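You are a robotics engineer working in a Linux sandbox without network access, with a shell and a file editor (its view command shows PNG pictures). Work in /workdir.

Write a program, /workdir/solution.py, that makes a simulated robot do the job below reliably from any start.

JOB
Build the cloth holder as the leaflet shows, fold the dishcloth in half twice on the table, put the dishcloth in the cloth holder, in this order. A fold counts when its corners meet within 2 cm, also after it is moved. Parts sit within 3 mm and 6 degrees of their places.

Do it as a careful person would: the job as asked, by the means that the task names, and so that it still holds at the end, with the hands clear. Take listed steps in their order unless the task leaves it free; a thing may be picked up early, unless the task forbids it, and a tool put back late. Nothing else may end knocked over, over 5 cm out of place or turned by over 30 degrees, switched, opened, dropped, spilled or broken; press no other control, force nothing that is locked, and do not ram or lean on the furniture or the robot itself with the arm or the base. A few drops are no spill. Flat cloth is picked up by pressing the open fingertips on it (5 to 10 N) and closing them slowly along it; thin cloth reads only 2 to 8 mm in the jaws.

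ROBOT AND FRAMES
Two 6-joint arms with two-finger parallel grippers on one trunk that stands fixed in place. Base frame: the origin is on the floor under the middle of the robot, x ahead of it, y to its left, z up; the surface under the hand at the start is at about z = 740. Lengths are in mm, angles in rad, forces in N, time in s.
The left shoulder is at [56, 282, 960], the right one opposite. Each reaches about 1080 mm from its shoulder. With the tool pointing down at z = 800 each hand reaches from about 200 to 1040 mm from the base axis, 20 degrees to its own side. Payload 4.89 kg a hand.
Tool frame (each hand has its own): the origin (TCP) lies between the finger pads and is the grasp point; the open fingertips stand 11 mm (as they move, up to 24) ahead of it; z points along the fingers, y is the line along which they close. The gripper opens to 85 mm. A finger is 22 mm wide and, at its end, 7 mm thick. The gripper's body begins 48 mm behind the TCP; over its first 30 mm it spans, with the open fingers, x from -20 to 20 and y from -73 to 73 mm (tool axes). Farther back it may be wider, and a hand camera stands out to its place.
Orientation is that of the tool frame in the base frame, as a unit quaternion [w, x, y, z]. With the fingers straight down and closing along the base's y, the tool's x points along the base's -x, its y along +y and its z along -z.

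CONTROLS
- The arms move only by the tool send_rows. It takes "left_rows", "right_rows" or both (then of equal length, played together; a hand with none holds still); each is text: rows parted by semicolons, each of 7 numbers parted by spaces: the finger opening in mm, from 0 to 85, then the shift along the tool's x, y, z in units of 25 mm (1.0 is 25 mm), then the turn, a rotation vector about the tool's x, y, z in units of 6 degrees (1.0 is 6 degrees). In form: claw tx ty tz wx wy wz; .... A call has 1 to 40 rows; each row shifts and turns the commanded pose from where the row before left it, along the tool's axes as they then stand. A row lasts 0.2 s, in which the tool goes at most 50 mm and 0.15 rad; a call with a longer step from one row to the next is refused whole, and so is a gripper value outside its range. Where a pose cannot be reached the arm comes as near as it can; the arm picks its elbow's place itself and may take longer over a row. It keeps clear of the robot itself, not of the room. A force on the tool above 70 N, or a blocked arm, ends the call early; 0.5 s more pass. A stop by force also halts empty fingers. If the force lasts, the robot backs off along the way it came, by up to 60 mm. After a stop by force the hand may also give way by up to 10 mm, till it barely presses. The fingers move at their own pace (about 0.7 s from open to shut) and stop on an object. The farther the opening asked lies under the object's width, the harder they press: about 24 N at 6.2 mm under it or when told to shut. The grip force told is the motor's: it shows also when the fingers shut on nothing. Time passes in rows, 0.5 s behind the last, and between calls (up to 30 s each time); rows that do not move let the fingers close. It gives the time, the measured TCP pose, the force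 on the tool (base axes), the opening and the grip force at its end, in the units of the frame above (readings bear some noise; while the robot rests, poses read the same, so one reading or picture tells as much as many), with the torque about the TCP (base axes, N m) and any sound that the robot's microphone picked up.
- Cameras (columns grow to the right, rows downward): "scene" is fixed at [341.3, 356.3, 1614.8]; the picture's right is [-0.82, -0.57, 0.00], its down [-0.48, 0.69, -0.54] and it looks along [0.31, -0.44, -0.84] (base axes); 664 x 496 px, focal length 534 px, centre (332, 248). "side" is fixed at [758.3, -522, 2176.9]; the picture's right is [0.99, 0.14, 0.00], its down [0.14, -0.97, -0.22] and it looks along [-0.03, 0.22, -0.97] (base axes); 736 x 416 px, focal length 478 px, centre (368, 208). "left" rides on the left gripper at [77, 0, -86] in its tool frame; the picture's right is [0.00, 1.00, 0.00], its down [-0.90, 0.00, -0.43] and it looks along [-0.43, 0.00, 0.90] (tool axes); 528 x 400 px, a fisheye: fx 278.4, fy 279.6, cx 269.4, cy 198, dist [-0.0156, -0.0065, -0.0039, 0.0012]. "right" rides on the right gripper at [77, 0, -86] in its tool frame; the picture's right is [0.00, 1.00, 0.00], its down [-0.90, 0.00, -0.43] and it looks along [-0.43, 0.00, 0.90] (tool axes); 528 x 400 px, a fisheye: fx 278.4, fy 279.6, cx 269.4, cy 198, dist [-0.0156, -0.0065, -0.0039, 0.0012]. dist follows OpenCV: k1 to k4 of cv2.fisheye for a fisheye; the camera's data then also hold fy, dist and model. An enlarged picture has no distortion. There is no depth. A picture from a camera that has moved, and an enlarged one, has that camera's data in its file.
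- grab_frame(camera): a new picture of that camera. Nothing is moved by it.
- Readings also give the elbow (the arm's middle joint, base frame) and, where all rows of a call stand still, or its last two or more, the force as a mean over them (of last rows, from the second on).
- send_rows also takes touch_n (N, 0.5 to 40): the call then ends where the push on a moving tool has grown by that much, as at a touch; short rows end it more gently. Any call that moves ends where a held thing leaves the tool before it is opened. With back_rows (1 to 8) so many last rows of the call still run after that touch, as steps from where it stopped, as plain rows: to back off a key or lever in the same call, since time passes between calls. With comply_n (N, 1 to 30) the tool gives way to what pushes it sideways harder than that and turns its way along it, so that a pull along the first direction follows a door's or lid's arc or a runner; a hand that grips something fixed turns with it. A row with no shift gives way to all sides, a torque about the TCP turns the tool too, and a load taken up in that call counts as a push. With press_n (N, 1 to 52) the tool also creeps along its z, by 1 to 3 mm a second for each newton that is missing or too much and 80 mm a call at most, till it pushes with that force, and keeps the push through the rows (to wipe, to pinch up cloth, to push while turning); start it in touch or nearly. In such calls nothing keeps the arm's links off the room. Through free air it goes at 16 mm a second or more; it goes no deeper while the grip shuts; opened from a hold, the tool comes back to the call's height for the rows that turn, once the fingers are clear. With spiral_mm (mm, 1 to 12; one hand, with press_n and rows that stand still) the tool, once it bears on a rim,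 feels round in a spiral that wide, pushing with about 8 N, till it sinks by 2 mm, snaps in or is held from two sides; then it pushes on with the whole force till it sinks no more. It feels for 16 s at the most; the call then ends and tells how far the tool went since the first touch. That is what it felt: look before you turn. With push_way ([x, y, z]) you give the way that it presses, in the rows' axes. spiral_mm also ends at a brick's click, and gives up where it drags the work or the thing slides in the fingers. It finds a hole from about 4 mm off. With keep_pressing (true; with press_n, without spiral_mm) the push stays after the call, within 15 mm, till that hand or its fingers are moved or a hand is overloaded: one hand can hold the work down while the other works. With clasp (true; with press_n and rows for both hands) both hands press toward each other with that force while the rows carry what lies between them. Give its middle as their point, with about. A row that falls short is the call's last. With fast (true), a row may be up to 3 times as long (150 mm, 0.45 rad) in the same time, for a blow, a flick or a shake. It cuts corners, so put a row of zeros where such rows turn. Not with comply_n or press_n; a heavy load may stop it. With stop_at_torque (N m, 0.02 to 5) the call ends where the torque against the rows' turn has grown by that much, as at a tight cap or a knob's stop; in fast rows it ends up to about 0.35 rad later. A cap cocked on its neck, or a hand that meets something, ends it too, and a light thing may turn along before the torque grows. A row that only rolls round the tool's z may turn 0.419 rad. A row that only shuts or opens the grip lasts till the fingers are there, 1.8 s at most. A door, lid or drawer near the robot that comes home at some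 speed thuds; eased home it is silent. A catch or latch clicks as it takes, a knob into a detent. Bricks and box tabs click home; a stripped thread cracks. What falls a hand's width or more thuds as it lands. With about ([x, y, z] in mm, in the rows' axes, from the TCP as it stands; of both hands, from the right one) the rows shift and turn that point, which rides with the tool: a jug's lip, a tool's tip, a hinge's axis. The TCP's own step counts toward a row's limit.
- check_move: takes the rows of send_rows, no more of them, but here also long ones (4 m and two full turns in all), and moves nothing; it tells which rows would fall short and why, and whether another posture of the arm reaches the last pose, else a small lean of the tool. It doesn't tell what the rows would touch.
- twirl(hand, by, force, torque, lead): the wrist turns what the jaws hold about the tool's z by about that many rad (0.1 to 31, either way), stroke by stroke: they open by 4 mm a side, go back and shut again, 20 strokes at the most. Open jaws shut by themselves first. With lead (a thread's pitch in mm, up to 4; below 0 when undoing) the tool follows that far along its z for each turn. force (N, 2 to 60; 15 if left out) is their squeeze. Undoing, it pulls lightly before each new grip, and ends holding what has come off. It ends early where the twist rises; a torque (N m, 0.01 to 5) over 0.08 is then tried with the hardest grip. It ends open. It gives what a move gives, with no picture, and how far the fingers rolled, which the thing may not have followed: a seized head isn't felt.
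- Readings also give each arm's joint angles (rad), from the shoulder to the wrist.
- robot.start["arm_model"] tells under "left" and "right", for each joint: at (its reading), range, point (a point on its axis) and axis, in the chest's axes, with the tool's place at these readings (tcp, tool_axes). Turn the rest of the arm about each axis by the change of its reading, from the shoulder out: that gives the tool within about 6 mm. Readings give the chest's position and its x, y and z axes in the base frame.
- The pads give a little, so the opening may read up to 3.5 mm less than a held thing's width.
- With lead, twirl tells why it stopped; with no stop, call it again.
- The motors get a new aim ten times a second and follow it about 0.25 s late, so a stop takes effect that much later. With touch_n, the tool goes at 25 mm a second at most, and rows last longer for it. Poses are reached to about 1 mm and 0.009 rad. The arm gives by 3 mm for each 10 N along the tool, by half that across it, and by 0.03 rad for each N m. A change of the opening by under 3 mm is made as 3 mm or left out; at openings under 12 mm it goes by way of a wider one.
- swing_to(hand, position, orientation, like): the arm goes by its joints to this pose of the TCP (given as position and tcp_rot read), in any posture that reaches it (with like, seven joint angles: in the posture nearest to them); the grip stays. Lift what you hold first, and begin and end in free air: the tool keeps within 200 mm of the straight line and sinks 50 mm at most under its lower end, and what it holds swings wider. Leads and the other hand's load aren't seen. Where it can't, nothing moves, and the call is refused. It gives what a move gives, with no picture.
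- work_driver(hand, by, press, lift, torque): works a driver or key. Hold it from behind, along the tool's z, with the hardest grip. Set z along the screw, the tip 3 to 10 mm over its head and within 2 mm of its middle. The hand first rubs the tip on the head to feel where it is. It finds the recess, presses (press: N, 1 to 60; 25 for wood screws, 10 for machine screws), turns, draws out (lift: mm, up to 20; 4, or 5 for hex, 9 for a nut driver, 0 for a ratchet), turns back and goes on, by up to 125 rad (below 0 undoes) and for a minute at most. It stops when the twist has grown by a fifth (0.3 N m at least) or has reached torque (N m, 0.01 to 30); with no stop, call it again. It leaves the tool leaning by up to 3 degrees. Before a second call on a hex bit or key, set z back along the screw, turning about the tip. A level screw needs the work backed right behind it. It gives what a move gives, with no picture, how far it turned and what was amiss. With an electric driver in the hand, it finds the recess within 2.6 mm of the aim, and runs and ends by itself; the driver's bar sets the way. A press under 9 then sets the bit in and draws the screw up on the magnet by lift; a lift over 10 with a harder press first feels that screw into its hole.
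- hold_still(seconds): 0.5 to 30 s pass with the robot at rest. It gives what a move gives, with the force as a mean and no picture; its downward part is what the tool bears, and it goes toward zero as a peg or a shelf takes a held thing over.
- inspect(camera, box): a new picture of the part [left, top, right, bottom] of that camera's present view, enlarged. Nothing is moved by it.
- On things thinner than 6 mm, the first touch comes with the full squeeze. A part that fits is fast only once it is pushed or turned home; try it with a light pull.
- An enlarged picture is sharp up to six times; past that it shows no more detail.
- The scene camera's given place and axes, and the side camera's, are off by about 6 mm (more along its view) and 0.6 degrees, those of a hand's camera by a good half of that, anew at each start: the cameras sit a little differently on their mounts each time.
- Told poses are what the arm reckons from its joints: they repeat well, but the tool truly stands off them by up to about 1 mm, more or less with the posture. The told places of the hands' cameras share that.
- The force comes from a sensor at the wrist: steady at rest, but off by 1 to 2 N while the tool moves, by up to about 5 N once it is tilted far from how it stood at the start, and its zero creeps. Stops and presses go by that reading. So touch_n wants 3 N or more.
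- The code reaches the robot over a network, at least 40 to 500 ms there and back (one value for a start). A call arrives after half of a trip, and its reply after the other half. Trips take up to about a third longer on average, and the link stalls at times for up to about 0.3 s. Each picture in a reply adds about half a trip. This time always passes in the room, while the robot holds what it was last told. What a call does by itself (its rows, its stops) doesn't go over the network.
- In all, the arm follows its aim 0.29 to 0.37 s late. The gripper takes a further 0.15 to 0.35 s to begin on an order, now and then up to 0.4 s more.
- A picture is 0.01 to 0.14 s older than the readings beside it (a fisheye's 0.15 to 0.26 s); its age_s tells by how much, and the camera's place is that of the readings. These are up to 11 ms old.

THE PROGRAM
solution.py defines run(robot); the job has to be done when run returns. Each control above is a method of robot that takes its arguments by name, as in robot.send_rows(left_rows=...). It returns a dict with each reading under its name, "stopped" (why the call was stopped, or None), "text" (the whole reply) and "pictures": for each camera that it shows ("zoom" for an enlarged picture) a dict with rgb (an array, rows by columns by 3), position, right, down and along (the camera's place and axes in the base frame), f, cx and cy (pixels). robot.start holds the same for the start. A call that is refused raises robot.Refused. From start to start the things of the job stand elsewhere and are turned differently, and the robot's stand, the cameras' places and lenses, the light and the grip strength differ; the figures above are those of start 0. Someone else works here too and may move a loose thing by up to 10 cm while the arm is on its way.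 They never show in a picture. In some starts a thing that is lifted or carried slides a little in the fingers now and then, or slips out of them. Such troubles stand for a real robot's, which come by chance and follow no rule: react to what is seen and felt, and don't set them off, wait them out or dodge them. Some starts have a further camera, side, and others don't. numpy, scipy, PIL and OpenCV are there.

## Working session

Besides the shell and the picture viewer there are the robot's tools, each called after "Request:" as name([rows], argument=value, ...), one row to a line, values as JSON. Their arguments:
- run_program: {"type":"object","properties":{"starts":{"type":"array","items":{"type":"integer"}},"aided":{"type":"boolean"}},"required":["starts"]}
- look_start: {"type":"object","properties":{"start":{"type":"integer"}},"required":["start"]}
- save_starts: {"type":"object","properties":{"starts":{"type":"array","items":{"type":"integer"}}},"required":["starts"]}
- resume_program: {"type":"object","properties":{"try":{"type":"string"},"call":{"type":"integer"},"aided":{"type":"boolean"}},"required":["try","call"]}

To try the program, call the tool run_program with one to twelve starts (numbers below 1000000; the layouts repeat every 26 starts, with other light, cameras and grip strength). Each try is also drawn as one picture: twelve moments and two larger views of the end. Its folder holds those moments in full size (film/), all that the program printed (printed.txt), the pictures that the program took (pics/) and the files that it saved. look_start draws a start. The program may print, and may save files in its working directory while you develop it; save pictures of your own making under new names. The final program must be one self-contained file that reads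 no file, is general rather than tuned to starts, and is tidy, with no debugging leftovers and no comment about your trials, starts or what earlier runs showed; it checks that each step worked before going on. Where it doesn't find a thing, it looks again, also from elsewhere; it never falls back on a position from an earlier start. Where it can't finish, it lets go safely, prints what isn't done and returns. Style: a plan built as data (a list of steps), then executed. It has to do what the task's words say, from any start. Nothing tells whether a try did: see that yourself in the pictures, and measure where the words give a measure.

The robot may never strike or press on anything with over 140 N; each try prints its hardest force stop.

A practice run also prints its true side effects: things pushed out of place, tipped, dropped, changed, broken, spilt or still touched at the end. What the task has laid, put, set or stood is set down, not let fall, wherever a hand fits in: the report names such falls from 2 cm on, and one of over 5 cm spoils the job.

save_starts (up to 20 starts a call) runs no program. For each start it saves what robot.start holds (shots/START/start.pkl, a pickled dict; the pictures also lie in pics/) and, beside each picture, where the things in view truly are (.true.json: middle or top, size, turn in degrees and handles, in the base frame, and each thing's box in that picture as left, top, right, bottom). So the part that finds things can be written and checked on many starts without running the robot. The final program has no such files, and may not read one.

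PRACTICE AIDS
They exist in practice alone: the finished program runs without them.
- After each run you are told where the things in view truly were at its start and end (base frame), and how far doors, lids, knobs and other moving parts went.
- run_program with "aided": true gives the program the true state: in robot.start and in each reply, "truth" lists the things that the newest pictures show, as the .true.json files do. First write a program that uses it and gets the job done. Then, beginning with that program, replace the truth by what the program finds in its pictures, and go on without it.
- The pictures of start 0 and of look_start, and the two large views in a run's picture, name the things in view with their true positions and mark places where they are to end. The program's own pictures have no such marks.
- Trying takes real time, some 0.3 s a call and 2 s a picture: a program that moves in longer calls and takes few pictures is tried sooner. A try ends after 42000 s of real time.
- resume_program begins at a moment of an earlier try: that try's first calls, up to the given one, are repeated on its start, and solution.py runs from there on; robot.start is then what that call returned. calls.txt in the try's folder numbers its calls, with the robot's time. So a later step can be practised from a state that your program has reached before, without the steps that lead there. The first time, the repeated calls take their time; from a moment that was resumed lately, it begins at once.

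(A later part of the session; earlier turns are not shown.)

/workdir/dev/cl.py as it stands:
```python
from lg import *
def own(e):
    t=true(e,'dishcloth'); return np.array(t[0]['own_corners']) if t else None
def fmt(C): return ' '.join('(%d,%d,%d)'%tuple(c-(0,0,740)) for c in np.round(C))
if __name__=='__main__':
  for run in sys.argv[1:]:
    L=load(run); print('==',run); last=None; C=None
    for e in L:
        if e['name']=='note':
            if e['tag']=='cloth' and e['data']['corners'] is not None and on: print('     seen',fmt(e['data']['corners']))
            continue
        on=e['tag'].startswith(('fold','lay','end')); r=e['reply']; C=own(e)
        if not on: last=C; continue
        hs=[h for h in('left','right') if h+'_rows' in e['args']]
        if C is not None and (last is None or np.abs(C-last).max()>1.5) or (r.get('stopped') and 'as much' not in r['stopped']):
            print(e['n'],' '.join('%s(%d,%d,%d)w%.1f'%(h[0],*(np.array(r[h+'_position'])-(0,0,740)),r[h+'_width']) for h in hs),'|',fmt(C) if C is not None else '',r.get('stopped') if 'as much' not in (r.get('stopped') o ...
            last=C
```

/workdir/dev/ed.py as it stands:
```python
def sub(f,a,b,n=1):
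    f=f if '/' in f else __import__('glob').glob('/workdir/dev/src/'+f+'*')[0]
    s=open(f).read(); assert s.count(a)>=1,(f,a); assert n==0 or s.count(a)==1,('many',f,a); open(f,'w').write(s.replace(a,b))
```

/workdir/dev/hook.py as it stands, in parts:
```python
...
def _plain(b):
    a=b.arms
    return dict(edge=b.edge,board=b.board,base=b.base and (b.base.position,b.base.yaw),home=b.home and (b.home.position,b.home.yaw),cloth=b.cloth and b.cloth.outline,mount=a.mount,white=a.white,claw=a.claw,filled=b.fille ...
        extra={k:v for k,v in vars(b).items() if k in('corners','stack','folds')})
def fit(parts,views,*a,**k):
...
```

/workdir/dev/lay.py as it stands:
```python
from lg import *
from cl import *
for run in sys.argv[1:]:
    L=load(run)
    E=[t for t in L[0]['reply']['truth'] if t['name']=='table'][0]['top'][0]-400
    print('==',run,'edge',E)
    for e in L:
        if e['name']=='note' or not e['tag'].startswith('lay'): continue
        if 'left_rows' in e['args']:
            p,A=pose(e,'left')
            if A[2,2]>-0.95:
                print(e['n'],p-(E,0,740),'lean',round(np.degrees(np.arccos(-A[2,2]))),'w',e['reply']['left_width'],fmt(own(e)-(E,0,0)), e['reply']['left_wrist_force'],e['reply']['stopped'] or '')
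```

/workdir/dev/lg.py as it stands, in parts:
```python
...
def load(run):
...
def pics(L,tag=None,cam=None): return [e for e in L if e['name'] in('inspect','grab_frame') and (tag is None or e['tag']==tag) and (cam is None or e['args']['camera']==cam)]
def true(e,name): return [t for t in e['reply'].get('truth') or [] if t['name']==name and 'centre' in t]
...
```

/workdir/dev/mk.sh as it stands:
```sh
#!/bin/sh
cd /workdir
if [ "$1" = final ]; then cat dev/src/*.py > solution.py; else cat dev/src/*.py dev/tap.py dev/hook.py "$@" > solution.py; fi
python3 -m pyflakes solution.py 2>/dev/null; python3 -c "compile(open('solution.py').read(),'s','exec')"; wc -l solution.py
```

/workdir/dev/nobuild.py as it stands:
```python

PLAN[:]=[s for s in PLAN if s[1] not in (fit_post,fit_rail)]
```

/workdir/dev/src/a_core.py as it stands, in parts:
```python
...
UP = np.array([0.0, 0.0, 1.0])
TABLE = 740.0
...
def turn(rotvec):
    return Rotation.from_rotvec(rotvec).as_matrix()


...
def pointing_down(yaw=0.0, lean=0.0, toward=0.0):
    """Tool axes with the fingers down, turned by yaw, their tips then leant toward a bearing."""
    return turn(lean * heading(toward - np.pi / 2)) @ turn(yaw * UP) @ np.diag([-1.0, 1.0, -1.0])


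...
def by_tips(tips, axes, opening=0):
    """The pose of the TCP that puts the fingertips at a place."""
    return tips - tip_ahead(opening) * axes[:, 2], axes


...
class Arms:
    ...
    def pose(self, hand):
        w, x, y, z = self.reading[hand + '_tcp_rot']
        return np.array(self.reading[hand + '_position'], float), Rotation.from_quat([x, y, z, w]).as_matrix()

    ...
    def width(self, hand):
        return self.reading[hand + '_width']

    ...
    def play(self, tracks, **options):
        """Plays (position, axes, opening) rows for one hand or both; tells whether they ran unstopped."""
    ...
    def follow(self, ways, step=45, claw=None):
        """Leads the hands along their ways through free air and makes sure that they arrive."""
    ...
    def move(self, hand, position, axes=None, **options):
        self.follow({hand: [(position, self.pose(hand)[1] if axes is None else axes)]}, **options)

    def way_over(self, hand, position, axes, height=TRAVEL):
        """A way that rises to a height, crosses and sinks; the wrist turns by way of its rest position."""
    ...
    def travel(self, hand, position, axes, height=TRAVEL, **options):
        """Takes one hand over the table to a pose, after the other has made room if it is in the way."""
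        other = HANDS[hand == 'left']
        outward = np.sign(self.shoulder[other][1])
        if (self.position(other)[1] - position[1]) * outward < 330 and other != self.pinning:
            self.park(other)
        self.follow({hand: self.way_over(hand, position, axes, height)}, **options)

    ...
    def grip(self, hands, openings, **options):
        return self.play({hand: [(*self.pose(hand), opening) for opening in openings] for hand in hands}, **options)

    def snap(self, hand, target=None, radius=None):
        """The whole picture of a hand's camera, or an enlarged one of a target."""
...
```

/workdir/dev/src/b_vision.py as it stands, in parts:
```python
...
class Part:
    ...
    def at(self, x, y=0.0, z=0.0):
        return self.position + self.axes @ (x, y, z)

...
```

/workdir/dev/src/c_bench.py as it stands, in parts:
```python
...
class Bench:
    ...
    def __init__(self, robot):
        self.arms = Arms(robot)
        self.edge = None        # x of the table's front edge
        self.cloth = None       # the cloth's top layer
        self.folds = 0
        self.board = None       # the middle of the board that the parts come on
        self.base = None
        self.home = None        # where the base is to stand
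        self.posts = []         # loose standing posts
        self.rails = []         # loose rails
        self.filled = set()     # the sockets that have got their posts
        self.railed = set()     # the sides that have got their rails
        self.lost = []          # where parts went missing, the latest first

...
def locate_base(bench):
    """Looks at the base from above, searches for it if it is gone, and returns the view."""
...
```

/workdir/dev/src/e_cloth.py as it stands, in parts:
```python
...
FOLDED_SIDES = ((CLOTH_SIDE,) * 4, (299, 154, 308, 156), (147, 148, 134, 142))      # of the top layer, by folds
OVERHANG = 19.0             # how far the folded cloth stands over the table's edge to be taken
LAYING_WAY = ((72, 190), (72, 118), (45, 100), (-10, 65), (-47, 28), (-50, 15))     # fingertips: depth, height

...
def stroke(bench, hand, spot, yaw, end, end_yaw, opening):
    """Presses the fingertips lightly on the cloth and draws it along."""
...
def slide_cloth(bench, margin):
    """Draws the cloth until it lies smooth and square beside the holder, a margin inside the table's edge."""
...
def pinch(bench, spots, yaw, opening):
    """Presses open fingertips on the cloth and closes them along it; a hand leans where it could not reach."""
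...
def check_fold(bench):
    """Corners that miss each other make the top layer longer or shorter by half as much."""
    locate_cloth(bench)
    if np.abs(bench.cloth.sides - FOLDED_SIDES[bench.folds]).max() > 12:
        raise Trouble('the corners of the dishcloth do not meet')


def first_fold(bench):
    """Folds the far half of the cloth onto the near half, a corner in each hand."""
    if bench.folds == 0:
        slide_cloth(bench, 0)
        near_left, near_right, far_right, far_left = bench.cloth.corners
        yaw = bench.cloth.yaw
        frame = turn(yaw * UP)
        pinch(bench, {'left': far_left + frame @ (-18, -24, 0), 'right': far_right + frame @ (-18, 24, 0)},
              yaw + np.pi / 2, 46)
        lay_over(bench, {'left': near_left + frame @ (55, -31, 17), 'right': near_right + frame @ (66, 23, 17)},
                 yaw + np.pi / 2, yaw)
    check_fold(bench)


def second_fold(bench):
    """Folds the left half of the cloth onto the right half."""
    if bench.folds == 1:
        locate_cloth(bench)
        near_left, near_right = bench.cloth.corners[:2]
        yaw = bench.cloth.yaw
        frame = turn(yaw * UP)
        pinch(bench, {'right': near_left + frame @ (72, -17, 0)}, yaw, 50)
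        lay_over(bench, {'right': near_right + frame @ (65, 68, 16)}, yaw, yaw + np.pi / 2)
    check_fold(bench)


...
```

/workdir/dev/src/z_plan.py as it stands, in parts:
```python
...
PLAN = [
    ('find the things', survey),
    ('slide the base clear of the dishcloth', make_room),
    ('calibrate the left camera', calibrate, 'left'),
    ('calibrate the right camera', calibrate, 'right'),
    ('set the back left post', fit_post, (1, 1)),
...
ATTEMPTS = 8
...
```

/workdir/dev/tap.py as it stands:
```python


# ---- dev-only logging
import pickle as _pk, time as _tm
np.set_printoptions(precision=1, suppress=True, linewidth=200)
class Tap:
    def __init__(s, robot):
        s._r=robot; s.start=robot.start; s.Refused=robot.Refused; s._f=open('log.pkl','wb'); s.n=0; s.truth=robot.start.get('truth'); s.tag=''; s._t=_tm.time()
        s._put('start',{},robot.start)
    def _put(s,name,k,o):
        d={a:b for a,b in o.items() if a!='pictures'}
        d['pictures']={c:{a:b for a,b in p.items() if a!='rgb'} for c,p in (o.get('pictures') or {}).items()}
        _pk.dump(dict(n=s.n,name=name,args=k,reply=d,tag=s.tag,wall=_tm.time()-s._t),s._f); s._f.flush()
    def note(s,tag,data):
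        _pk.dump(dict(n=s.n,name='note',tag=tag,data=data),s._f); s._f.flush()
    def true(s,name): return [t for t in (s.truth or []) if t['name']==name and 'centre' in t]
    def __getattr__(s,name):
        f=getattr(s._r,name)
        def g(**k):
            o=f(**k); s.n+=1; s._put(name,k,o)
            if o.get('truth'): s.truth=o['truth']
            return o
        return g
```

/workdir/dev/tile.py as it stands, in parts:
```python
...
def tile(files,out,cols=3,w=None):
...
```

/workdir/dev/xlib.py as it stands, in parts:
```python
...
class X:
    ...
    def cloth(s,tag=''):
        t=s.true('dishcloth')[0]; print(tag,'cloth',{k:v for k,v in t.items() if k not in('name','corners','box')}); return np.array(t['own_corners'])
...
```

```bash
cd /workdir/dev; wc -l e*.py; for f in e9.py e10.py e11.py e12.py e13.py; do echo "#### $f"; cut -c1-200 $f | head -32; done; cat tile.py; ls ../runs/031_start68/film
```

```text
   15 e1.py
   27 e10.py
   55 e11.py
   45 e12.py
   26 e13.py
   20 e14.py
   14 e15.py
   15 e16.py
   30 e2.py
   32 e3.py
   31 e4.py
   33 e5.py
   34 e6.py
   43 e7.py
   35 e8.py
   28 e9.py
    3 ed.py
  486 total
#### e9.py
def run(robot):
    x=X(robot); t0=time.time()
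    C=x.cloth()
    h='left'; edge=455
    R=down(-np.pi/2,np.radians(45),0)
    tip=np.array([edge+1,C[:,1].mean()+52,750.])
    P=tip-R[:,2]*24
    x.multi({h:[(P+[-40,0,100],R),(P+[-40,0,10],R),(P,R)]},claw=70,step=25); x.show(h); print(x.s['left_joint angles'])
    x.grip(h,[35,0]); x.show(h,'clamp'); x.cloth()
    b=x.true('cloth holder')[0]; yaw=np.radians(b['yaw']+90); c=np.array(b['centre']); Q=rz(yaw)
    def at(u,z,lean,v=-20):
        R=Q@down(-np.pi/2,np.radians(lean),0); return c+Q@[u,v,z]-R[:,2]*24,R
    R2=down(-np.pi/2,np.radians(80),0)
    x.multi({h:[(P+[20,0,70],None),(P+[90,0,200],R2),at(0,190,90)]},step=25); x.show(h); x.cloth(); print(x.s['left_joint angles'])
    x.go('right',c+Q@[0,-190,110],Q@down(np.pi/2,np.radians(55),np.pi/2),claw=85); x.show('right')
    def look(): robot.inspect(camera='right',box=[120,20,420,320])
    look()
    x.go(h,*at(0,190,55)); look(); x.cloth()
    x.multi({h:[at(10,180,85),at(10,135,80)]},step=20); look(); x.cloth()
    x.go(h,*at(-25,95,72),step=15); look(); x.cloth()
    x.go(h,*at(-45,55,60),step=15); look(); x.cloth()
    x.go(h,*at(-45,14,47),step=10); look(); x.cloth(); x.show(h)
    p,R=x.pose(h); up=R[:,1]*np.sign(R[2,1])
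    x.send({h:[(p+up*(w-10)/2,R,w) for w in (20,30,40,50,50)]}); x.cloth(); x.show(h)
    look()
    x.by(h,Q@[-50,0,32],step=6); x.cloth(); x.show(h)
    look()
    print(time.time()-t0)
#### e10.py
def run(robot):
    x=X(robot); t0=time.time()
    C=x.cloth()
    h='left'; edge=455
    R=down(-np.pi/2,np.radians(45),0)
    tip=np.array([edge+1,C[:,1].mean()+52,750.])
    P=tip-R[:,2]*24
    x.multi({h:[(P+[-40,0,100],R),(P+[-40,0,10],R),(P,R)]},claw=70,step=25); x.show(h); print(x.s['left_joint angles'])
    x.grip(h,[35,0]); x.show(h,'clamp'); x.cloth()
    b=x.true('cloth holder')[0]; yaw=np.radians(b['yaw']+90); c=np.array(b['centre']); Q=rz(yaw)
    def at(u,z,lean,v=-20):
        R=Q@down(-np.pi/2,np.radians(lean),0); return c+Q@[u,v,z]-R[:,2]*24,R
    R2=down(-np.pi/2,np.radians(80),0)
    x.multi({h:[(P+[20,0,70],None),(P+[90,0,200],None),at(100,190,45)]},step=25); x.show(h); x.cloth(); print(x.s['left_joint angles'])
    x.go('right',c+Q@[0,-190,110],Q@down(np.pi/2,np.radians(55),np.pi/2),claw=85); x.show('right')
    def look(): robot.inspect(camera='right',box=[120,20,420,320])
    x.go(h,*at(80,115,45),step=20); look(); x.cloth()
    x.go(h,*at(40,100,45),step=15); look(); x.cloth()
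    x.go(h,*at(-15,65,45),step=15); look(); x.cloth()
    x.go(h,*at(-55,28,45),step=15); look(); x.cloth()
    x.go(h,*at(-58,15,45),step=10); look(); x.cloth(); x.show(h)
    p,R=x.pose(h); up=R[:,1]*np.sign(R[2,1])
    x.send({h:[(p+up*(w-10)/2,R,w) for w in (20,30,40,50,50)]}); x.cloth(); x.show(h)
    look()
    x.by(h,Q@[-50,0,32],step=6); x.cloth(); x.show(h)
    look()
    print(time.time()-t0)
#### e11.py
def fish(c,P):
    d=np.array(P)-c['position']; v=np.array([d@c['right'],d@c['down'],d@c['along']]); r=np.hypot(v[0],v[1]); t=np.arctan2(r,v[2]); k=c['dist']
    t=t*(1+k[0]*t**2+k[1]*t**4+k[2]*t**6+k[3]*t**8); return c['cx']+c['f']*t*v[0]/r,c['cy']+c['fy']*t*v[1]/r,c['f']/np.linalg.norm(d)
def run(robot):
    x=X(robot); t0=time.time(); log=[]
    c0=robot.start['pictures']['left']
    def shot(h,tag,P=None,r=40):
        if P is None: o=robot.grab_frame(camera=h); pic=o['pictures'][h]
        else:
            p,R=x.pose(h); c=dict(c0,position=p+R@[76.5,0,-86],right=R[:,1],down=R@[-.902,0,-.431],along=R@[-.431,0,.902])
            u,v,s=fish(c,P); q=s*r
            o=robot.inspect(camera=h,box=[int(max(0,u-q)),int(max(0,v-q)),int(min(528,u+q)),int(min(400,v+q))]); pic=o['pictures']['zoom']
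        x.s['truth']=o['truth']
        log.append((tag,pic,x.pose(h),P,o['truth']))
    b=x.true('cloth holder')[0]; yaw=np.radians(b['yaw']+90); c=np.array(b['centre']); Q=rz(yaw)
    posts=sorted([np.array(t['centre']) for t in x.true('corner post')],key=lambda p:p[0])
    rails=sorted(x.true('holder rail'),key=lambda t:-t['centre'][1])
    def view(P,yaw,d,lean=-0.2):
        R=down(yaw,lean); return P-R@(np.array([76.5,0,-86])+d*np.array([-np.sin(.2),0,np.cos(.2)])),R
    B=np.mean(posts,0)+[0,-110,-30]
    x.multi({'left':[view(c,0,380)],'right':[view(B,0,380)]}); shot('left','survey'); shot('right','survey'); shot('right','board',B,200)
    x.multi({'left':[view(c,1.0,280,0.1)],'right':[view(B,1.0,280,0.1)]}); shot('left','base',c,160); shot('right','board',B,160)
    x.multi({'left':[view(c,-1.0,280)],'right':[view(B,-1.0,280)]}); shot('left','base',c,160); shot('right','board',B,160)
    x.go('right',[520,-650,1000],down(0))
    h='left'
    S=[c+Q@[u,v,14] for u,v in((104,104),(-104,104),(104,-104),(-104,-104))]
    def near(name,P):
        t=min(x.true(name),key=lambda t:np.linalg.norm(t['centre']-P)); return np.array(t['centre'])-P,t['tilt'],t['yaw']
    for P,s in zip(posts,S):
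        R=down(0)
        x.multi({h:[([*x.pose(h)[0][:2],900],None),([P[0],P[1],900],R),([P[0],P[1],860],R)]},claw=40)
        shot(h,'post',P,50)
#### e12.py
def run(robot):
    r=Tap(robot); a=Arms(r)
    def cen(n): return [np.array(t['centre']) for t in r.true(n)]
    c=cen('dishcloth')[0]
    a.follow({'left':[a.viewpoint('left',c+[0,230,0],480)],'right':[a.viewpoint('right',c-[0,300,0],480)]})
    r.tag='over'; a.snap('left'); a.snap('right')
    b=cen('cloth holder')[0]; B=np.mean(cen('holder rail'),0)
    r.tag='calib'
    for yaw,d,sl in((0,380,0),(1.3,300,.25),(-1.3,300,.25)):
        a.follow({'left':a.way_over('left',*a.viewpoint('left',b,d,yaw,sl)),'right':a.way_over('right',*a.viewpoint('right',B,d,yaw,sl))})
        a.snap('left',b,170); a.snap('right',B,180)
    a.move('left',np.array([550,600,1050.]),pointing_down())
    h='right'; R=pointing_down()
    def near(n,P): return min(r.true(n),key=lambda t:np.linalg.norm(t['centre']-P))
    def safe(f):
        try: f()
        except Trouble as e:
            print(r.n,r.tag,e); a.grip([h],[40]); r.tag='lost'; a.look(h,at_height(a.position(h),745),150,300)
    P0=sorted(cen('corner post'),key=lambda p:p[0])
    r.tag='posts'; a.look(h,np.mean(P0,0),140,280,0,.3);  a.look(h,np.mean(P0,0),140,280,1.3,.3)
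    def post(i):
        P=np.array(near('corner post',P0[i])['centre']); r.tag='post'
        a.travel(h,at_height(P-[30,0,0],880),R,claw=40); a.snap(h,P,50)
        P=np.array(near('corner post',P0[i])['centre'])
        a.follow({h:[(at_height(P,860),R),(P+[0,0,10],R)]},step=25); a.grip([h],[0]); r.tag='carry'
        Q=c+[-90+60*i,-60+40*(i%2),0]
        a.follow({h:[(at_height(P,825),R),(at_height(Q,825),R)]},step=35)
        a.snap(h,a.position(h)-[0,0,10],45)
        a.follow({h:[(at_height(Q+[0,60,0],825),R),(at_height(Q,800),R)]},step=35)
        r.tag='set'
        if i<3: a.lower(h,at_height(Q,780))
        else: a.move(h,at_height(Q,820),pointing_down(0,.2,1))
#### e13.py
def run(robot):
    x=X(robot); t0=time.time()
    def own(): return np.array(x.true('dishcloth')[0]['own_corners'])
    H=['left','right']; sg={'left':-1,'right':1}; R=down(np.pi/2); x0=own()[0][0]-45
    def pull():
        C=own(); a=C[:2].mean(0)
        P={h:np.array([a[0]+45,a[1]-sg[h]*115,740]) for h in H}
        x.multi({h:[(x.pose(h)[0]*[1,1,0]+[0,0,850],None),(P[h]+[0,0,110],R),(P[h]+[0,0,27],R)] for h in H},claw=50)
        x.grip(H,[50]*3,press_n=4)
        x.multi({h:[(x.pose(h)[0]+[x0-C[i][0],0,0],None)] for i,h in enumerate(H)},step=15,press_n=4)
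    for op,inset,side,press in [(36,28,22,7),(42,34,22,7),(50,42,22,7),(58,50,22,7),(66,58,22,7),(50,58,22,7),(40,48,22,7),(30,38,22,7),(50,34,22,7),(42,34,12,7),(42,34,32,7),(50,42,12,7),(50,42,32,7)
        pull(); C=own(); far={'left':C[3],'right':C[2]}
        P={h:np.array([far[h][0]-inset+op/2,far[h][1]+sg[h]*side,740]) for h in H}
        x.multi({h:[(x.pose(h)[0]+[0,0,30],None),(P[h]+[0,0,50],R),(P[h]+[0,0,np.interp(op,[14,36,50,70],[23.6,21,18.5,15])+8],R)] for h in H},claw=op)
        x.grip(H,[op]*4+list(np.linspace(op,0,8)[1:])+[0,0],press_n=press); D=own()
        S={h:x.pose(h)[0] for h in H}; w={h:x.s[h+'_width'] for h in H}
        def arc(h,t):
            a=S[h]-[0,0,24]; b=np.array([D[H.index(h)][0]+inset,a[1],762])
            tip=a+(b-a)*(1-np.cos(np.pi*t))/2+[0,0,85*np.sin(np.pi*t)]
            Q=down(np.pi/2,0.6*t,0); return tip-Q[:,2]*24,Q
        T=np.linspace(0,1,11)
        x.multi({h:[arc(h,t) for t in T[1:6]] for h in H},step=20); st=x.s['stopped']; E=own(); w2={h:x.s[h+'_width'] for h in H}; S2={h:x.pose(h)[0] for h in H}
        print((op,inset,side,press),*['| %s w %.1f>%.1f drag %d c %s>%s'%(h[0],w[h],w2[h],D[i][0]-C[i][0],np.int32(D[3-i]-S[h]+[0,0,24]),np.int32(E[3-i]-S2[h]+[0,0,24])) for i,h in enumerate(H)],'STOP
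        x.multi({h:[arc(h,t) for t in ([0] if st else T[4::-1])] for h in H},step=20)
        x.grip(H,[op]); x.multi({h:[(x.pose(h)[0]+[0,0,10],None),(x.pose(h)[0]+[15,0,50],None)] for h in H},step=15)
    print(time.time()-t0)
import sys,cv2,numpy as np,os
def tile(files,out,cols=3,w=None):
    ims=[cv2.imread(f) if isinstance(f,str) else f for f in files]
    if w: ims=[cv2.resize(i,(w,int(i.shape[0]*w/i.shape[1])),interpolation=cv2.INTER_AREA) for i in ims]
    H=max(i.shape[0] for i in ims);W=max(i.shape[1] for i in ims)
    rows=(len(ims)+cols-1)//cols
    o=np.zeros((rows*H,cols*W,3),np.uint8)
    for k,i in enumerate(ims):
        i=i.copy()
        if isinstance(files[k],str): cv2.putText(i,os.path.basename(files[k])[:-4],(3,14),0,.45,(0,255,255),1)
        o[k//cols*H:k//cols*H+i.shape[0],k%cols*W:k%cols*W+i.shape[1]]=i
    cv2.imwrite(out,o)
if __name__=='__main__':
    tile(sys.argv[4:],sys.argv[1],int(sys.argv[2]),int(sys.argv[3]))
00_0s.png
01_25s.png
02_62s.png
03_90s.png
04_117s.png
05_153s.png
06_211s.png
07_266s.png
08_341s.png
09_424s.png
10_555s.png
11_689s.png
```

```bash
cd /workdir/dev; python3 - <<'EOF'
from lg import *
ims=[]
for s in (68,64,61,75):
    L=load(f'031_start{s}'); P=pics(L,'lay it into the holder')
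    for e in (P[-3],P[-1]):
        im=cv2.imread(e['file']); ims.append(cv2.resize(im,(400,400)))
cv2.imwrite('/tmp/a.png',np.clip(np.vstack([np.hstack(ims[:4]),np.hstack(ims[4:])])*1.4,0,255))
EOF
```

```text
[ WARN:0@0.409] global loadsave.cpp:1063 imwrite_ Unsupported depth image for selected encoder is fallbacked to CV_8U.
```

View /tmp/a.png

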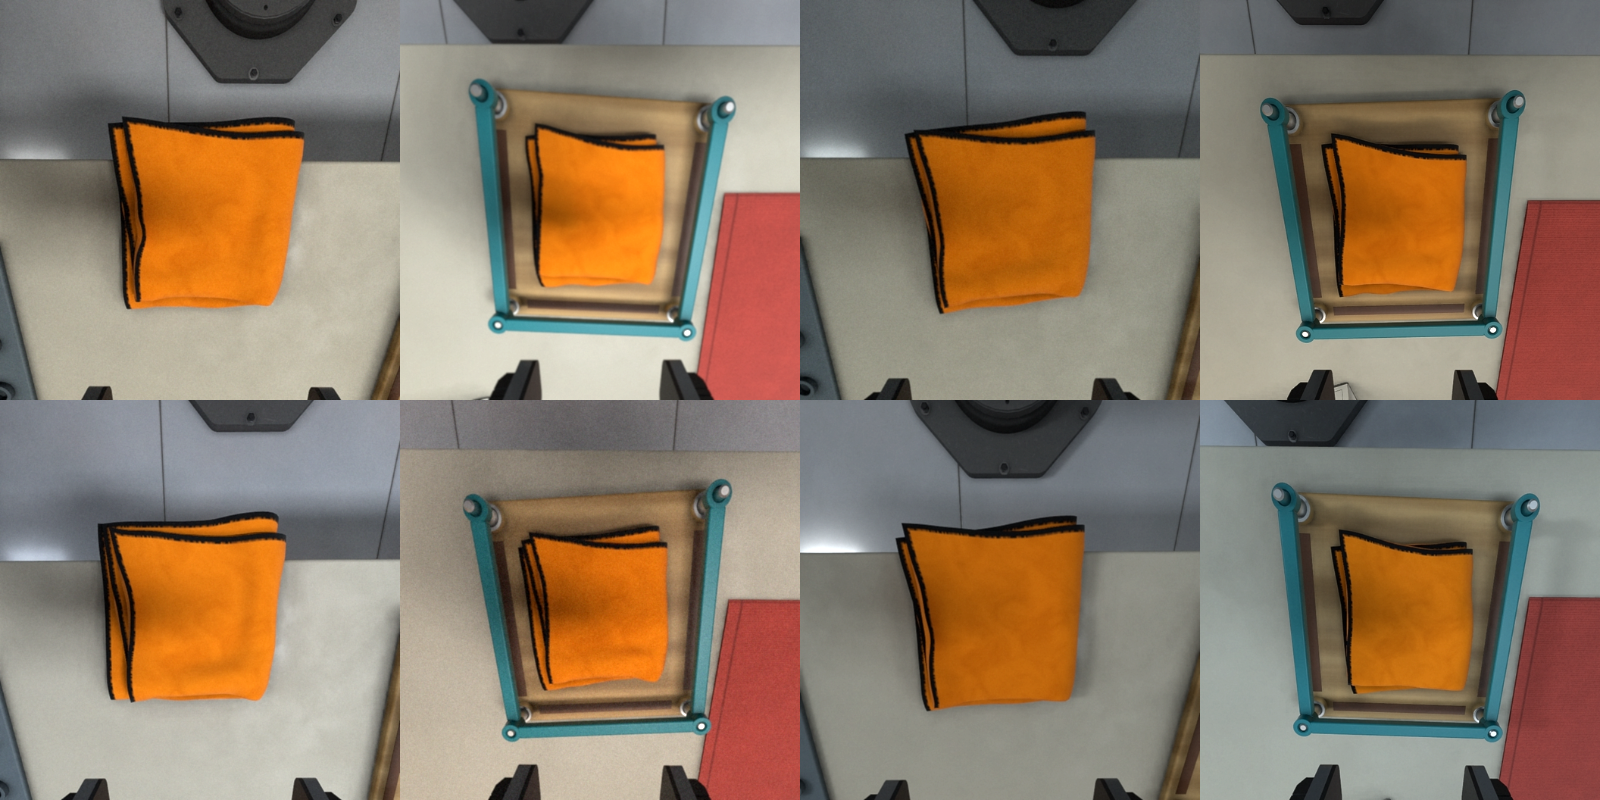

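```bash
cd /workdir/dev; cat > xc.py <<'EOF'

XP=dict(side=54,lat=-15,lean=45,pics=1,way=LAYING_WAY)
def carry_cloth(bench):
    arms = bench.arms
    slide_cloth(bench, -OVERHANG)
    locate_base(bench)
    tips = np.array([bench.edge + 11, bench.cloth.corners[1, 1] + XP['side'], TABLE + 10])
    grasp, axes = by_tips(tips, pointing_down(-np.pi / 2, np.pi / 4))
    arms.travel('left', grasp + (-17, 0, -12), axes, claw=80, step=25)
    arms.move('left', grasp + (7, 0, -12), step=10)
    arms.grip(['left'], [66])
    arms.move('left', grasp, step=5)
    arms.grip(['left'], [35, 0])
    A=bench.base.axes @ pointing_down(-np.pi / 2, np.radians(XP['lean']))
    way = [by_tips(bench.base.at(depth, XP['lat'], height), A) for depth, height in XP['way']]
    arms.follow({'left': [(grasp + (20, 0, 70), axes), (grasp + (90, 0, 215), axes), way[0]]}, step=25)
    def look():
        if XP['pics']: arms.snap('right',bench.base.at(20,-30,80),150)
    if XP['pics']:
        arms.follow({'right':arms.way_over('right',bench.base.at(-90,-250,90),pointing_down(1.1,1.0,1.1))}); look()
        for w in way[1:]: arms.follow({'left': [w]}, step=15); look()
    else: arms.follow({'left': way[1:]}, step=15)
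    position, axes = arms.pose('left')
    upper = axes[:, 1] * np.sign(axes[2, 1])
    arms.play({'left': [(position + upper * (opening - 10) / 2, axes, opening) for opening in (20, 30, 40, 50, 50)]}); look()
    arms.move('left', arms.position('left') + bench.base.axes @ (-50, 0, 32), step=6); look()
PLAN[:]=[('lay it into the holder',carry_cloth)]
EOF
python3 res.py 031_start68 "lay it" dev/xc.py
```

```text
1499 solution.py
resume 031_start68 call 275
```

Request:
resume_program(try="031_start68", call=275, aided=true)

```text
start 68: the program ran to its end; ended at 681 s after 35 calls; force stops 0; side effects: none; picture: runs/032_start68/film.png
truly, at the start (base frame, mm): cloth holder middle [649.0, 183.0, 754.0], turned -103.0 degrees; corner post middle [555.0, -355.0, 784.0], turned -90.0 degrees; corner post middle [615.0, -355.0, 784.0], turned -90.0 degrees; corner post middle [675.0, -355.0, 784.0], turned -90.0 degrees; corner post middle [735.0, -355.0, 784.0], turned -90.0 degrees; holder rail middle [604.0, -611.0, 754.0], turned -11.0 degrees; holder rail middle [591.0, -457.0, 757.0], turned 89.0 degrees; holder rail middle [645.0, -415.0, 757.0], turned -90.0 degrees; dishcloth middle [656.0, -131.0, 743.0], its own corners [[501.0, 27.0, 743.0], [498.0, -275.0, 745.0], [802.0, -283.0, 743.0], [804.0, 19.0, 743.0]], 100% lying open; table top [845.0, -140.0, 740.0], turned 90.0 degrees; cloth holder top [649.0, 183.0, 754.0], turned -103.0 degrees; rail board middle [645.0, -440.0, 750.0], turned -90.0 degrees; cloth holder leaflet middle [1001.0, -161.0, 873.0], turned -78.0 degrees
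truly, at the end (base frame, mm): cloth holder middle [609.0, 188.0, 754.0], turned -93.0 degrees; corner post middle [718.0, 287.0, 788.0], turned -89.0 degrees; corner post middle [499.0, 90.0, 788.0], turned -144.0 degrees; corner post middle [510.0, 298.0, 788.0], turned -90.0 degrees; corner post middle [707.0, 79.0, 788.0], turned -90.0 degrees; holder rail middle [713.0, 182.0, 815.0], turned -3.0 degrees; holder rail middle [603.0, 85.0, 801.0], turned 87.0 degrees; holder rail middle [614.0, 293.0, 801.0], turned -93.0 degrees; dishcloth middle [601.0, 188.0, 767.0], its own corners [[515.0, 130.0, 773.0], [534.0, 119.0, 757.0], [533.0, 115.0, 762.0], [526.0, 114.0, 767.0]], 28% lying open; table top [845.0, -140.0, 740.0], turned 90.0 degrees; cloth holder top [609.0, 188.0, 754.0], turned -93.0 degrees; rail board middle [645.0, -440.0, 750.0], turned -90.0 degrees
wall 254
```

```bash
cd /workdir/dev; python3 lay.py 032_start68 | cut -c1-130; python3 - <<'EOF'
from lg import *
from tile import tile
L=load('032_start68'); P=pics(L)[-8:]
tile([e['file'] for e in P],'/tmp/a.png',4,420)
EOF
```

```text
== 032_start68 edge 445.0
13 [ -21.7 -144.8   15.3] lean 45 w 80.4 (-16,-196,19) (-10,-205,2) (-7,-207,8) (-12,-209,13) [-0.6, -0.8, 0.4] 
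14 [   1.5 -143.3   15.2] lean 45 w 80.4 (-16,-196,19) (-10,-205,2) (-7,-207,8) (-12,-209,13) [-0.9, -0.5, -0.2] 
15 [   1.6 -143.3   15.1] lean 45 w 66.4 (-16,-196,19) (-10,-205,2) (-7,-207,8) (-12,-209,13) [-0.6, -0.4, -0.2] 
16 [  -4.5 -144.2   26.6] lean 45 w 66.4 (-16,-196,19) (-10,-205,2) (-7,-207,8) (-12,-209,13) [-0.2, -0.6, -0.8] 
17 [  -5.2 -144.2   28.5] lean 45 w 9.2 (-15,-193,38) (-17,-199,10) (-13,-204,15) (-19,-205,22) [-0.6, -0.2, 2.7] 
18 [217.9 167.8 220.4] lean 45 w 9.2 (211,118,233) (194,122,200) (200,113,199) (200,109,209) [0.1, -0.7, -0.6] 
21 [217.3 169.1 149.4] lean 45 w 9.2 (210,119,162) (195,121,130) (200,113,128) (199,111,134) [0.0, -0.5, 0.2] 
23 [190.5 171.4 130.4] lean 45 w 9.2 (182,122,143) (170,122,108) (174,114,111) (181,109,121) [0.0, -0.5, -0.2] 
25 [135.  174.4  96.2] lean 45 w 9.2 (127,125,108) (121,121,68) (122,116,74) (118,115,82) [0.0, -0.7, -0.3] 
27 [ 99.  176.5  59.7] lean 45 w 9.2 (90,127,72) (93,119,36) (93,115,43) (87,114,52) [0.4, -0.4, -0.3] 
29 [ 95.9 178.   46. ] lean 45 w 9.2 (84,130,55) (89,121,23) (89,116,31) (83,116,39) [-0.2, -0.6, 1.1] 
31 [109.5 176.7  60.1] lean 45 w 50.8 (78,131,51) (89,121,21) (89,116,30) (83,116,37) [-0.3, -0.3, 0.0] 
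33 [ 60.1 180.5  91.9] lean 45 w 50.8 (70,130,33) (89,119,17) (88,115,22) (81,114,27) [-0.2, -0.6, -0.3] 
```

View /tmp/a.png

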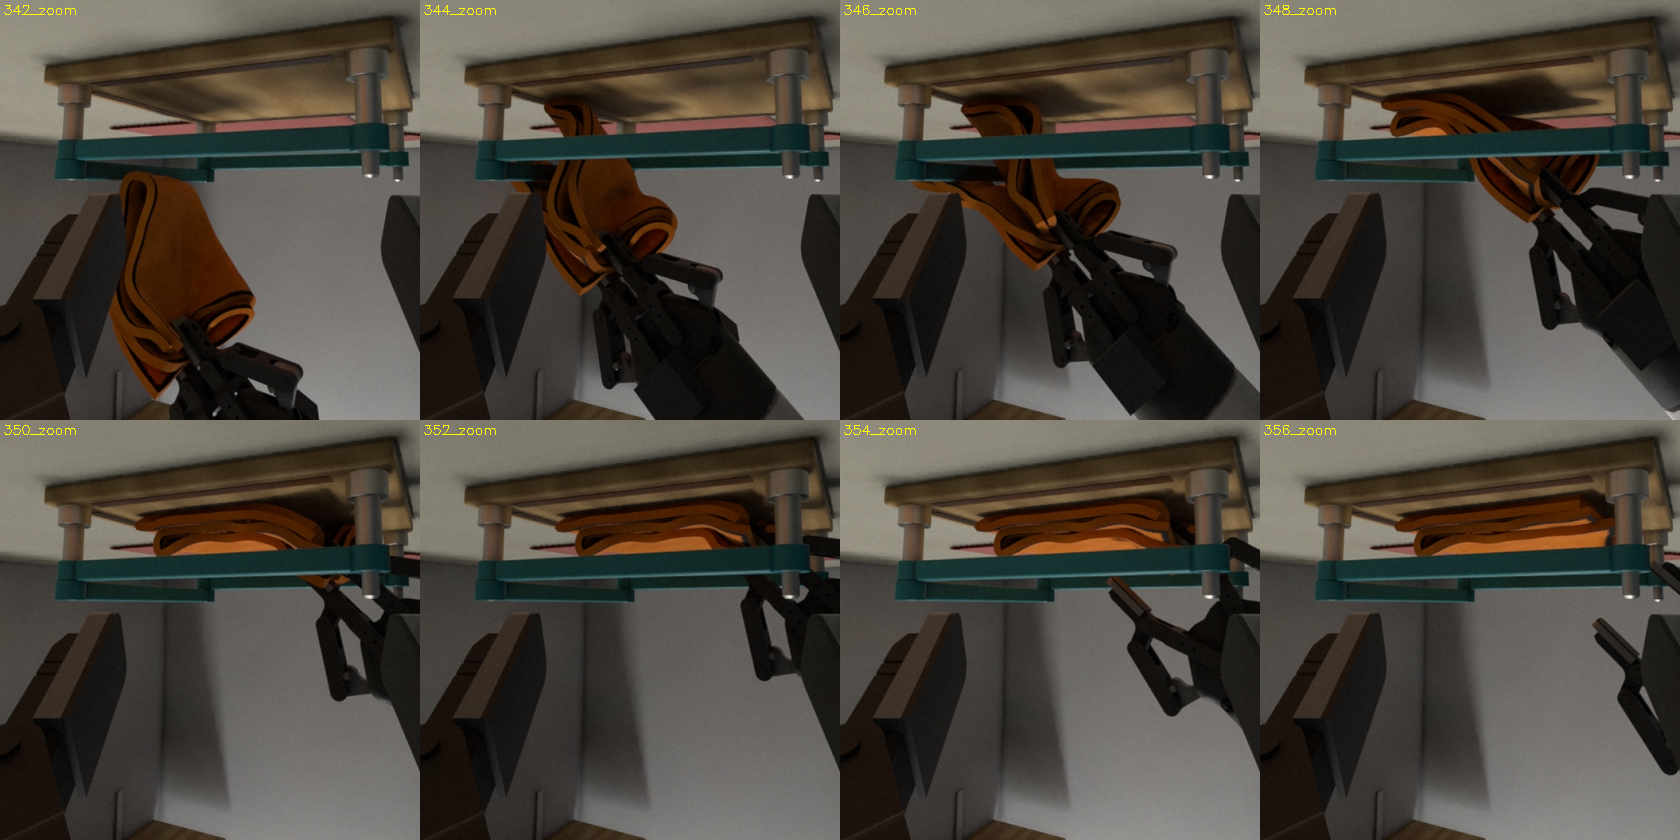

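```bash
cd /workdir/dev; cat > xd.py <<'EOF'

def own(): return np.array(_T.true('dishcloth')[0]['own_corners'])
def rel(C): return ' '.join('(%3d,%3d)'%tuple((C[i]-C[1])[:2]) for i in (0,3,2))
W2=((60,190),(60,135),(40,103),(-10,65),(-47,28),(-50,15))
def cycle(bench,side=54,lean=45,end=45,way=W2,over=20,back=(-50,0,32),opens=(20,30,40,50,50)):
    arms = bench.arms
    if cycle.n%3==0: slide_cloth(bench,-over)
    C=own(); x=C[:,0].mean(); cycle.n+=1
    if abs(x-bench.edge+over)>4:
        s=np.array([x+70,C[:,1].mean()+75,765]); stroke(bench,'left',s,0,s+(bench.edge-over-x,0,0),0,70)
    C=own(); y=C[0,1]
    tips = np.array([bench.edge + 11, y + side, TABLE + 10])
    grasp, axes = by_tips(tips, pointing_down(-np.pi / 2, np.pi / 4))
    arms.travel('left', grasp + (-17, 0, -12), axes, TABLE+90, claw=80, step=25)
    arms.move('left', grasp + (7, 0, -12), step=10)
    arms.grip(['left'], [66])
    arms.move('left', grasp, step=5)
    arms.grip(['left'], [35, 0]); w=arms.width('left')
    O=np.array([bench.edge+115,y+side,TABLE])
    W = [by_tips(O+(depth, 0, height), pointing_down(-np.pi / 2, np.radians(lean if height>40 else end))) for depth, height in way]
    arms.follow({'left': [(grasp + (20, 0, 70), axes), (grasp + (90, 0, 200), axes), W[0]]}, step=25)
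    arms.follow({'left': W[1:]}, step=15)
    position, axes = arms.pose('left')
    upper = axes[:, 1] * np.sign(axes[0, 1])
    arms.play({'left': [(position + upper * (opening - 10) / 2, axes, opening) for opening in opens]})
    arms.move('left', arms.position('left') + back, step=6)
    D=own(); m=np.array(_T.true('dishcloth')[0]['centre'])
    print(dict(side=side,lean=lean,end=end),'C1',C[1]-(bench.edge,0,740),'w',w,'|',rel(cycle.last),'->',rel(D),'mid',m-O,'C1',D[1]-O,flush=True); cycle.last=D
cycle.n=0
def trials(bench):
    cycle.last=own()
    for k in TRIALS: cycle(bench,**k)
PLAN[:]=[('lay it into the holder',trials)]; ATTEMPTS=1
EOF
cat > xe.py <<'EOF'
TRIALS=[dict(lean=10,end=45),dict(lean=10,end=25),dict(lean=25,end=25),dict(lean=25,end=45),dict(lean=45),dict(lean=10,end=25,side=42),dict(lean=25,end=25,side=42),dict(lean=10,end=45,side=42)]
EOF
python3 res.py 031_start68 "lay it" dev/xd.py dev/xe.py
```

```text
1506 solution.py
resume 031_start68 call 275
```

Request:
resume_program(try="031_start68", call=275, aided=true)

```text
start 68: the program ran to its end; ended at 994 s after 143 calls; force stops 0; side effects: none; picture: runs/033_start68/film.png
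truly, at the start (base frame, mm): cloth holder middle [649.0, 183.0, 754.0], turned -103.0 degrees; corner post middle [555.0, -355.0, 784.0], turned -90.0 degrees; corner post middle [615.0, -355.0, 784.0], turned -90.0 degrees; corner post middle [675.0, -355.0, 784.0], turned -90.0 degrees; corner post middle [735.0, -355.0, 784.0], turned -90.0 degrees; holder rail middle [604.0, -611.0, 754.0], turned -11.0 degrees; holder rail middle [591.0, -457.0, 757.0], turned 89.0 degrees; holder rail middle [645.0, -415.0, 757.0], turned -90.0 degrees; dishcloth middle [656.0, -131.0, 743.0], its own corners [[501.0, 27.0, 743.0], [498.0, -275.0, 745.0], [802.0, -283.0, 743.0], [804.0, 19.0, 743.0]], 100% lying open; table top [845.0, -140.0, 740.0], turned 90.0 degrees; cloth holder top [649.0, 183.0, 754.0], turned -103.0 degrees; rail board middle [645.0, -440.0, 750.0], turned -90.0 degrees; cloth holder leaflet middle [1001.0, -161.0, 873.0], turned -78.0 degrees
truly, at the end (base frame, mm): cloth holder middle [609.0, 188.0, 754.0], turned -93.0 degrees; corner post middle [718.0, 287.0, 788.0], turned -89.0 degrees; corner post middle [499.0, 90.0, 788.0], turned -144.0 degrees; corner post middle [510.0, 298.0, 788.0], turned -90.0 degrees; corner post middle [707.0, 79.0, 788.0], turned -90.0 degrees; holder rail middle [713.0, 182.0, 815.0], turned -3.0 degrees; holder rail middle [603.0, 85.0, 801.0], turned 87.0 degrees; holder rail middle [614.0, 293.0, 801.0], turned -93.0 degrees; dishcloth middle [546.0, -133.0, 755.0], its own corners [[481.0, -197.0, 772.0], [448.0, -171.0, 744.0], [484.0, -209.0, 752.0], [496.0, -209.0, 757.0]], 28% lying open; table top [845.0, -140.0, 740.0], turned 90.0 degrees; cloth holder top [609.0, 188.0, 754.0], turned -93.0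 degrees; rail board middle [645.0, -440.0, 750.0], turned -90.0 degrees
{'side': 54, 'lean': 10, 'end': 45} C1 [ -15.8 -207.     0. ] w 8.8 | ( -6,  9) ( -3, -3) (  3, -2) -> (  3,  0) ( 16,-13) ( 22,-11) mid [-13.8  13.   12. ] C1 [-95.8 -51.    5. ]
{'side': 54, 'lean': 10, 'end': 25} C1 [ -27.8 -198.     0. ] w 9.2 | (  3,  0) ( 16,-13) ( 22,-11) -> (  8,  1) ( 26,-14) ( 29,-13) mid [-11.8   8.   12. ] C1 [-99.8 -55.    5. ]
{'side': 54, 'lean': 25, 'end': 25} C1 [ -31.8 -198.    -9. ] w 9.2 | (  8,  1) ( 26,-14) ( 29,-13) -> ( 13,  1) ( 30,-15) ( 34,-15) mid [-4.8  8.  12. ] C1 [-95.8 -55.    5. ]
{'side': 54, 'lean': 25, 'end': 45} C1 [ -32.8 -195.   -17. ] w 9.7 | ( 13,  1) ( 30,-15) ( 34,-15) -> ( 15, -2) ( 35,-15) ( 36,-15) mid [-18.8  12.   12. ] C1 [-110.8  -51.     7. ]
{'side': 54, 'lean': 45, 'end': 45} C1 [ -32.8 -194.   -17. ] w 10.1 | ( 15, -2) ( 35,-15) ( 36,-15) -> ( 16, -2) ( 38,-16) ( 36,-16) mid [-15.8  12.   12. ] C1 [-107.8  -51.     6. ]
{'side': 42, 'lean': 10, 'end': 25} C1 [ -30.8 -194.   -22. ] w 10.7 | ( 16, -2) ( 38,-16) ( 36,-16) -> ( 28, -1) ( 49,-12) ( 46,-12) mid [-20.8  23.   12. ] C1 [-113.8  -47.     7. ]
{'side': 42, 'lean': 25, 'end': 25} C1 [ -23.8 -194.   -42. ] w 11.1 | ( 28, -1) ( 49,-12) ( 46,-12) -> ( 34, -2) ( 50,-14) ( 45,-15) mid [-19.8  23.   12. ] C1 [-119.8  -41.     8. ]
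{'side': 42, 'lean': 10, 'end': 45} C1 [ -31.8 -194.   -36. ] w 11.1 | ( 34, -2) ( 50,-14) ( 45,-15) -> ( 33,-26) ( 48,-38) ( 36,-38) mid [-14.8  21.   15. ] C1 [-112.8  -17.     4. ]
wall 1063
```

```bash
cd /workdir/dev; python3 - <<'EOF'
from ed import sub
sub('e_',"(55, -31, 17)","(54, -32, 17)")
sub('e_',"(65, 68, 16)","(74, 68, 16)")
sub('e_',"((72, 190), (72, 118), (45, 100),","((60, 190), (60, 135), (40, 103),")
sub('e_',"""        yaw = bench.cloth.yaw
        frame = turn(yaw * UP)
        pinch(bench, {'left'""","""        yaw = bench.hem_yaw = bench.cloth.yaw
        frame = turn(yaw * UP)
        pinch(bench, {'left'""")
sub('e_',"""        yaw = bench.cloth.yaw
        frame = turn(yaw * UP)
        pinch(bench, {'right'""","""        yaw = (bench.cloth.yaw + bench.hem_yaw) / 2
        frame = turn(yaw * UP)
        pinch(bench, {'right'""")
sub('c_',"""        self.folds = 0
""","""        self.hem_yaw = 0.0      # the turn of its bottom layer
        self.folds = 0
""")
sub('e_',"""OVERHANG = 19.0 ""","""SIDE_PLAY = (None, (14, 12, 14, 12), (12, 26, 20, 20))      # beyond this, corners miss each other by over 2 cm
OVERHANG = 18.0 """)
sub('e_',"""    \"\"\"Corners that miss each other make the top layer longer or shorter by half as much.\"\"\"""","""    \"\"\"Corners that miss each other make a side of the top layer longer or shorter.\"\"\"""")
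sub('e_',"if np.abs(bench.cloth.sides - FOLDED_SIDES[bench.folds]).max() > 12:","if (np.abs(bench.cloth.sides - FOLDED_SIDES[bench.folds]) > SIDE_PLAY[bench.folds]).any():")
sub('/workdir/dev/hook.py',"'stack','folds')","'stack','folds','hem_yaw')")
EOF
cd ..; dev/mk.sh dev/nobuild.py
```

```text
1463 solution.py
```

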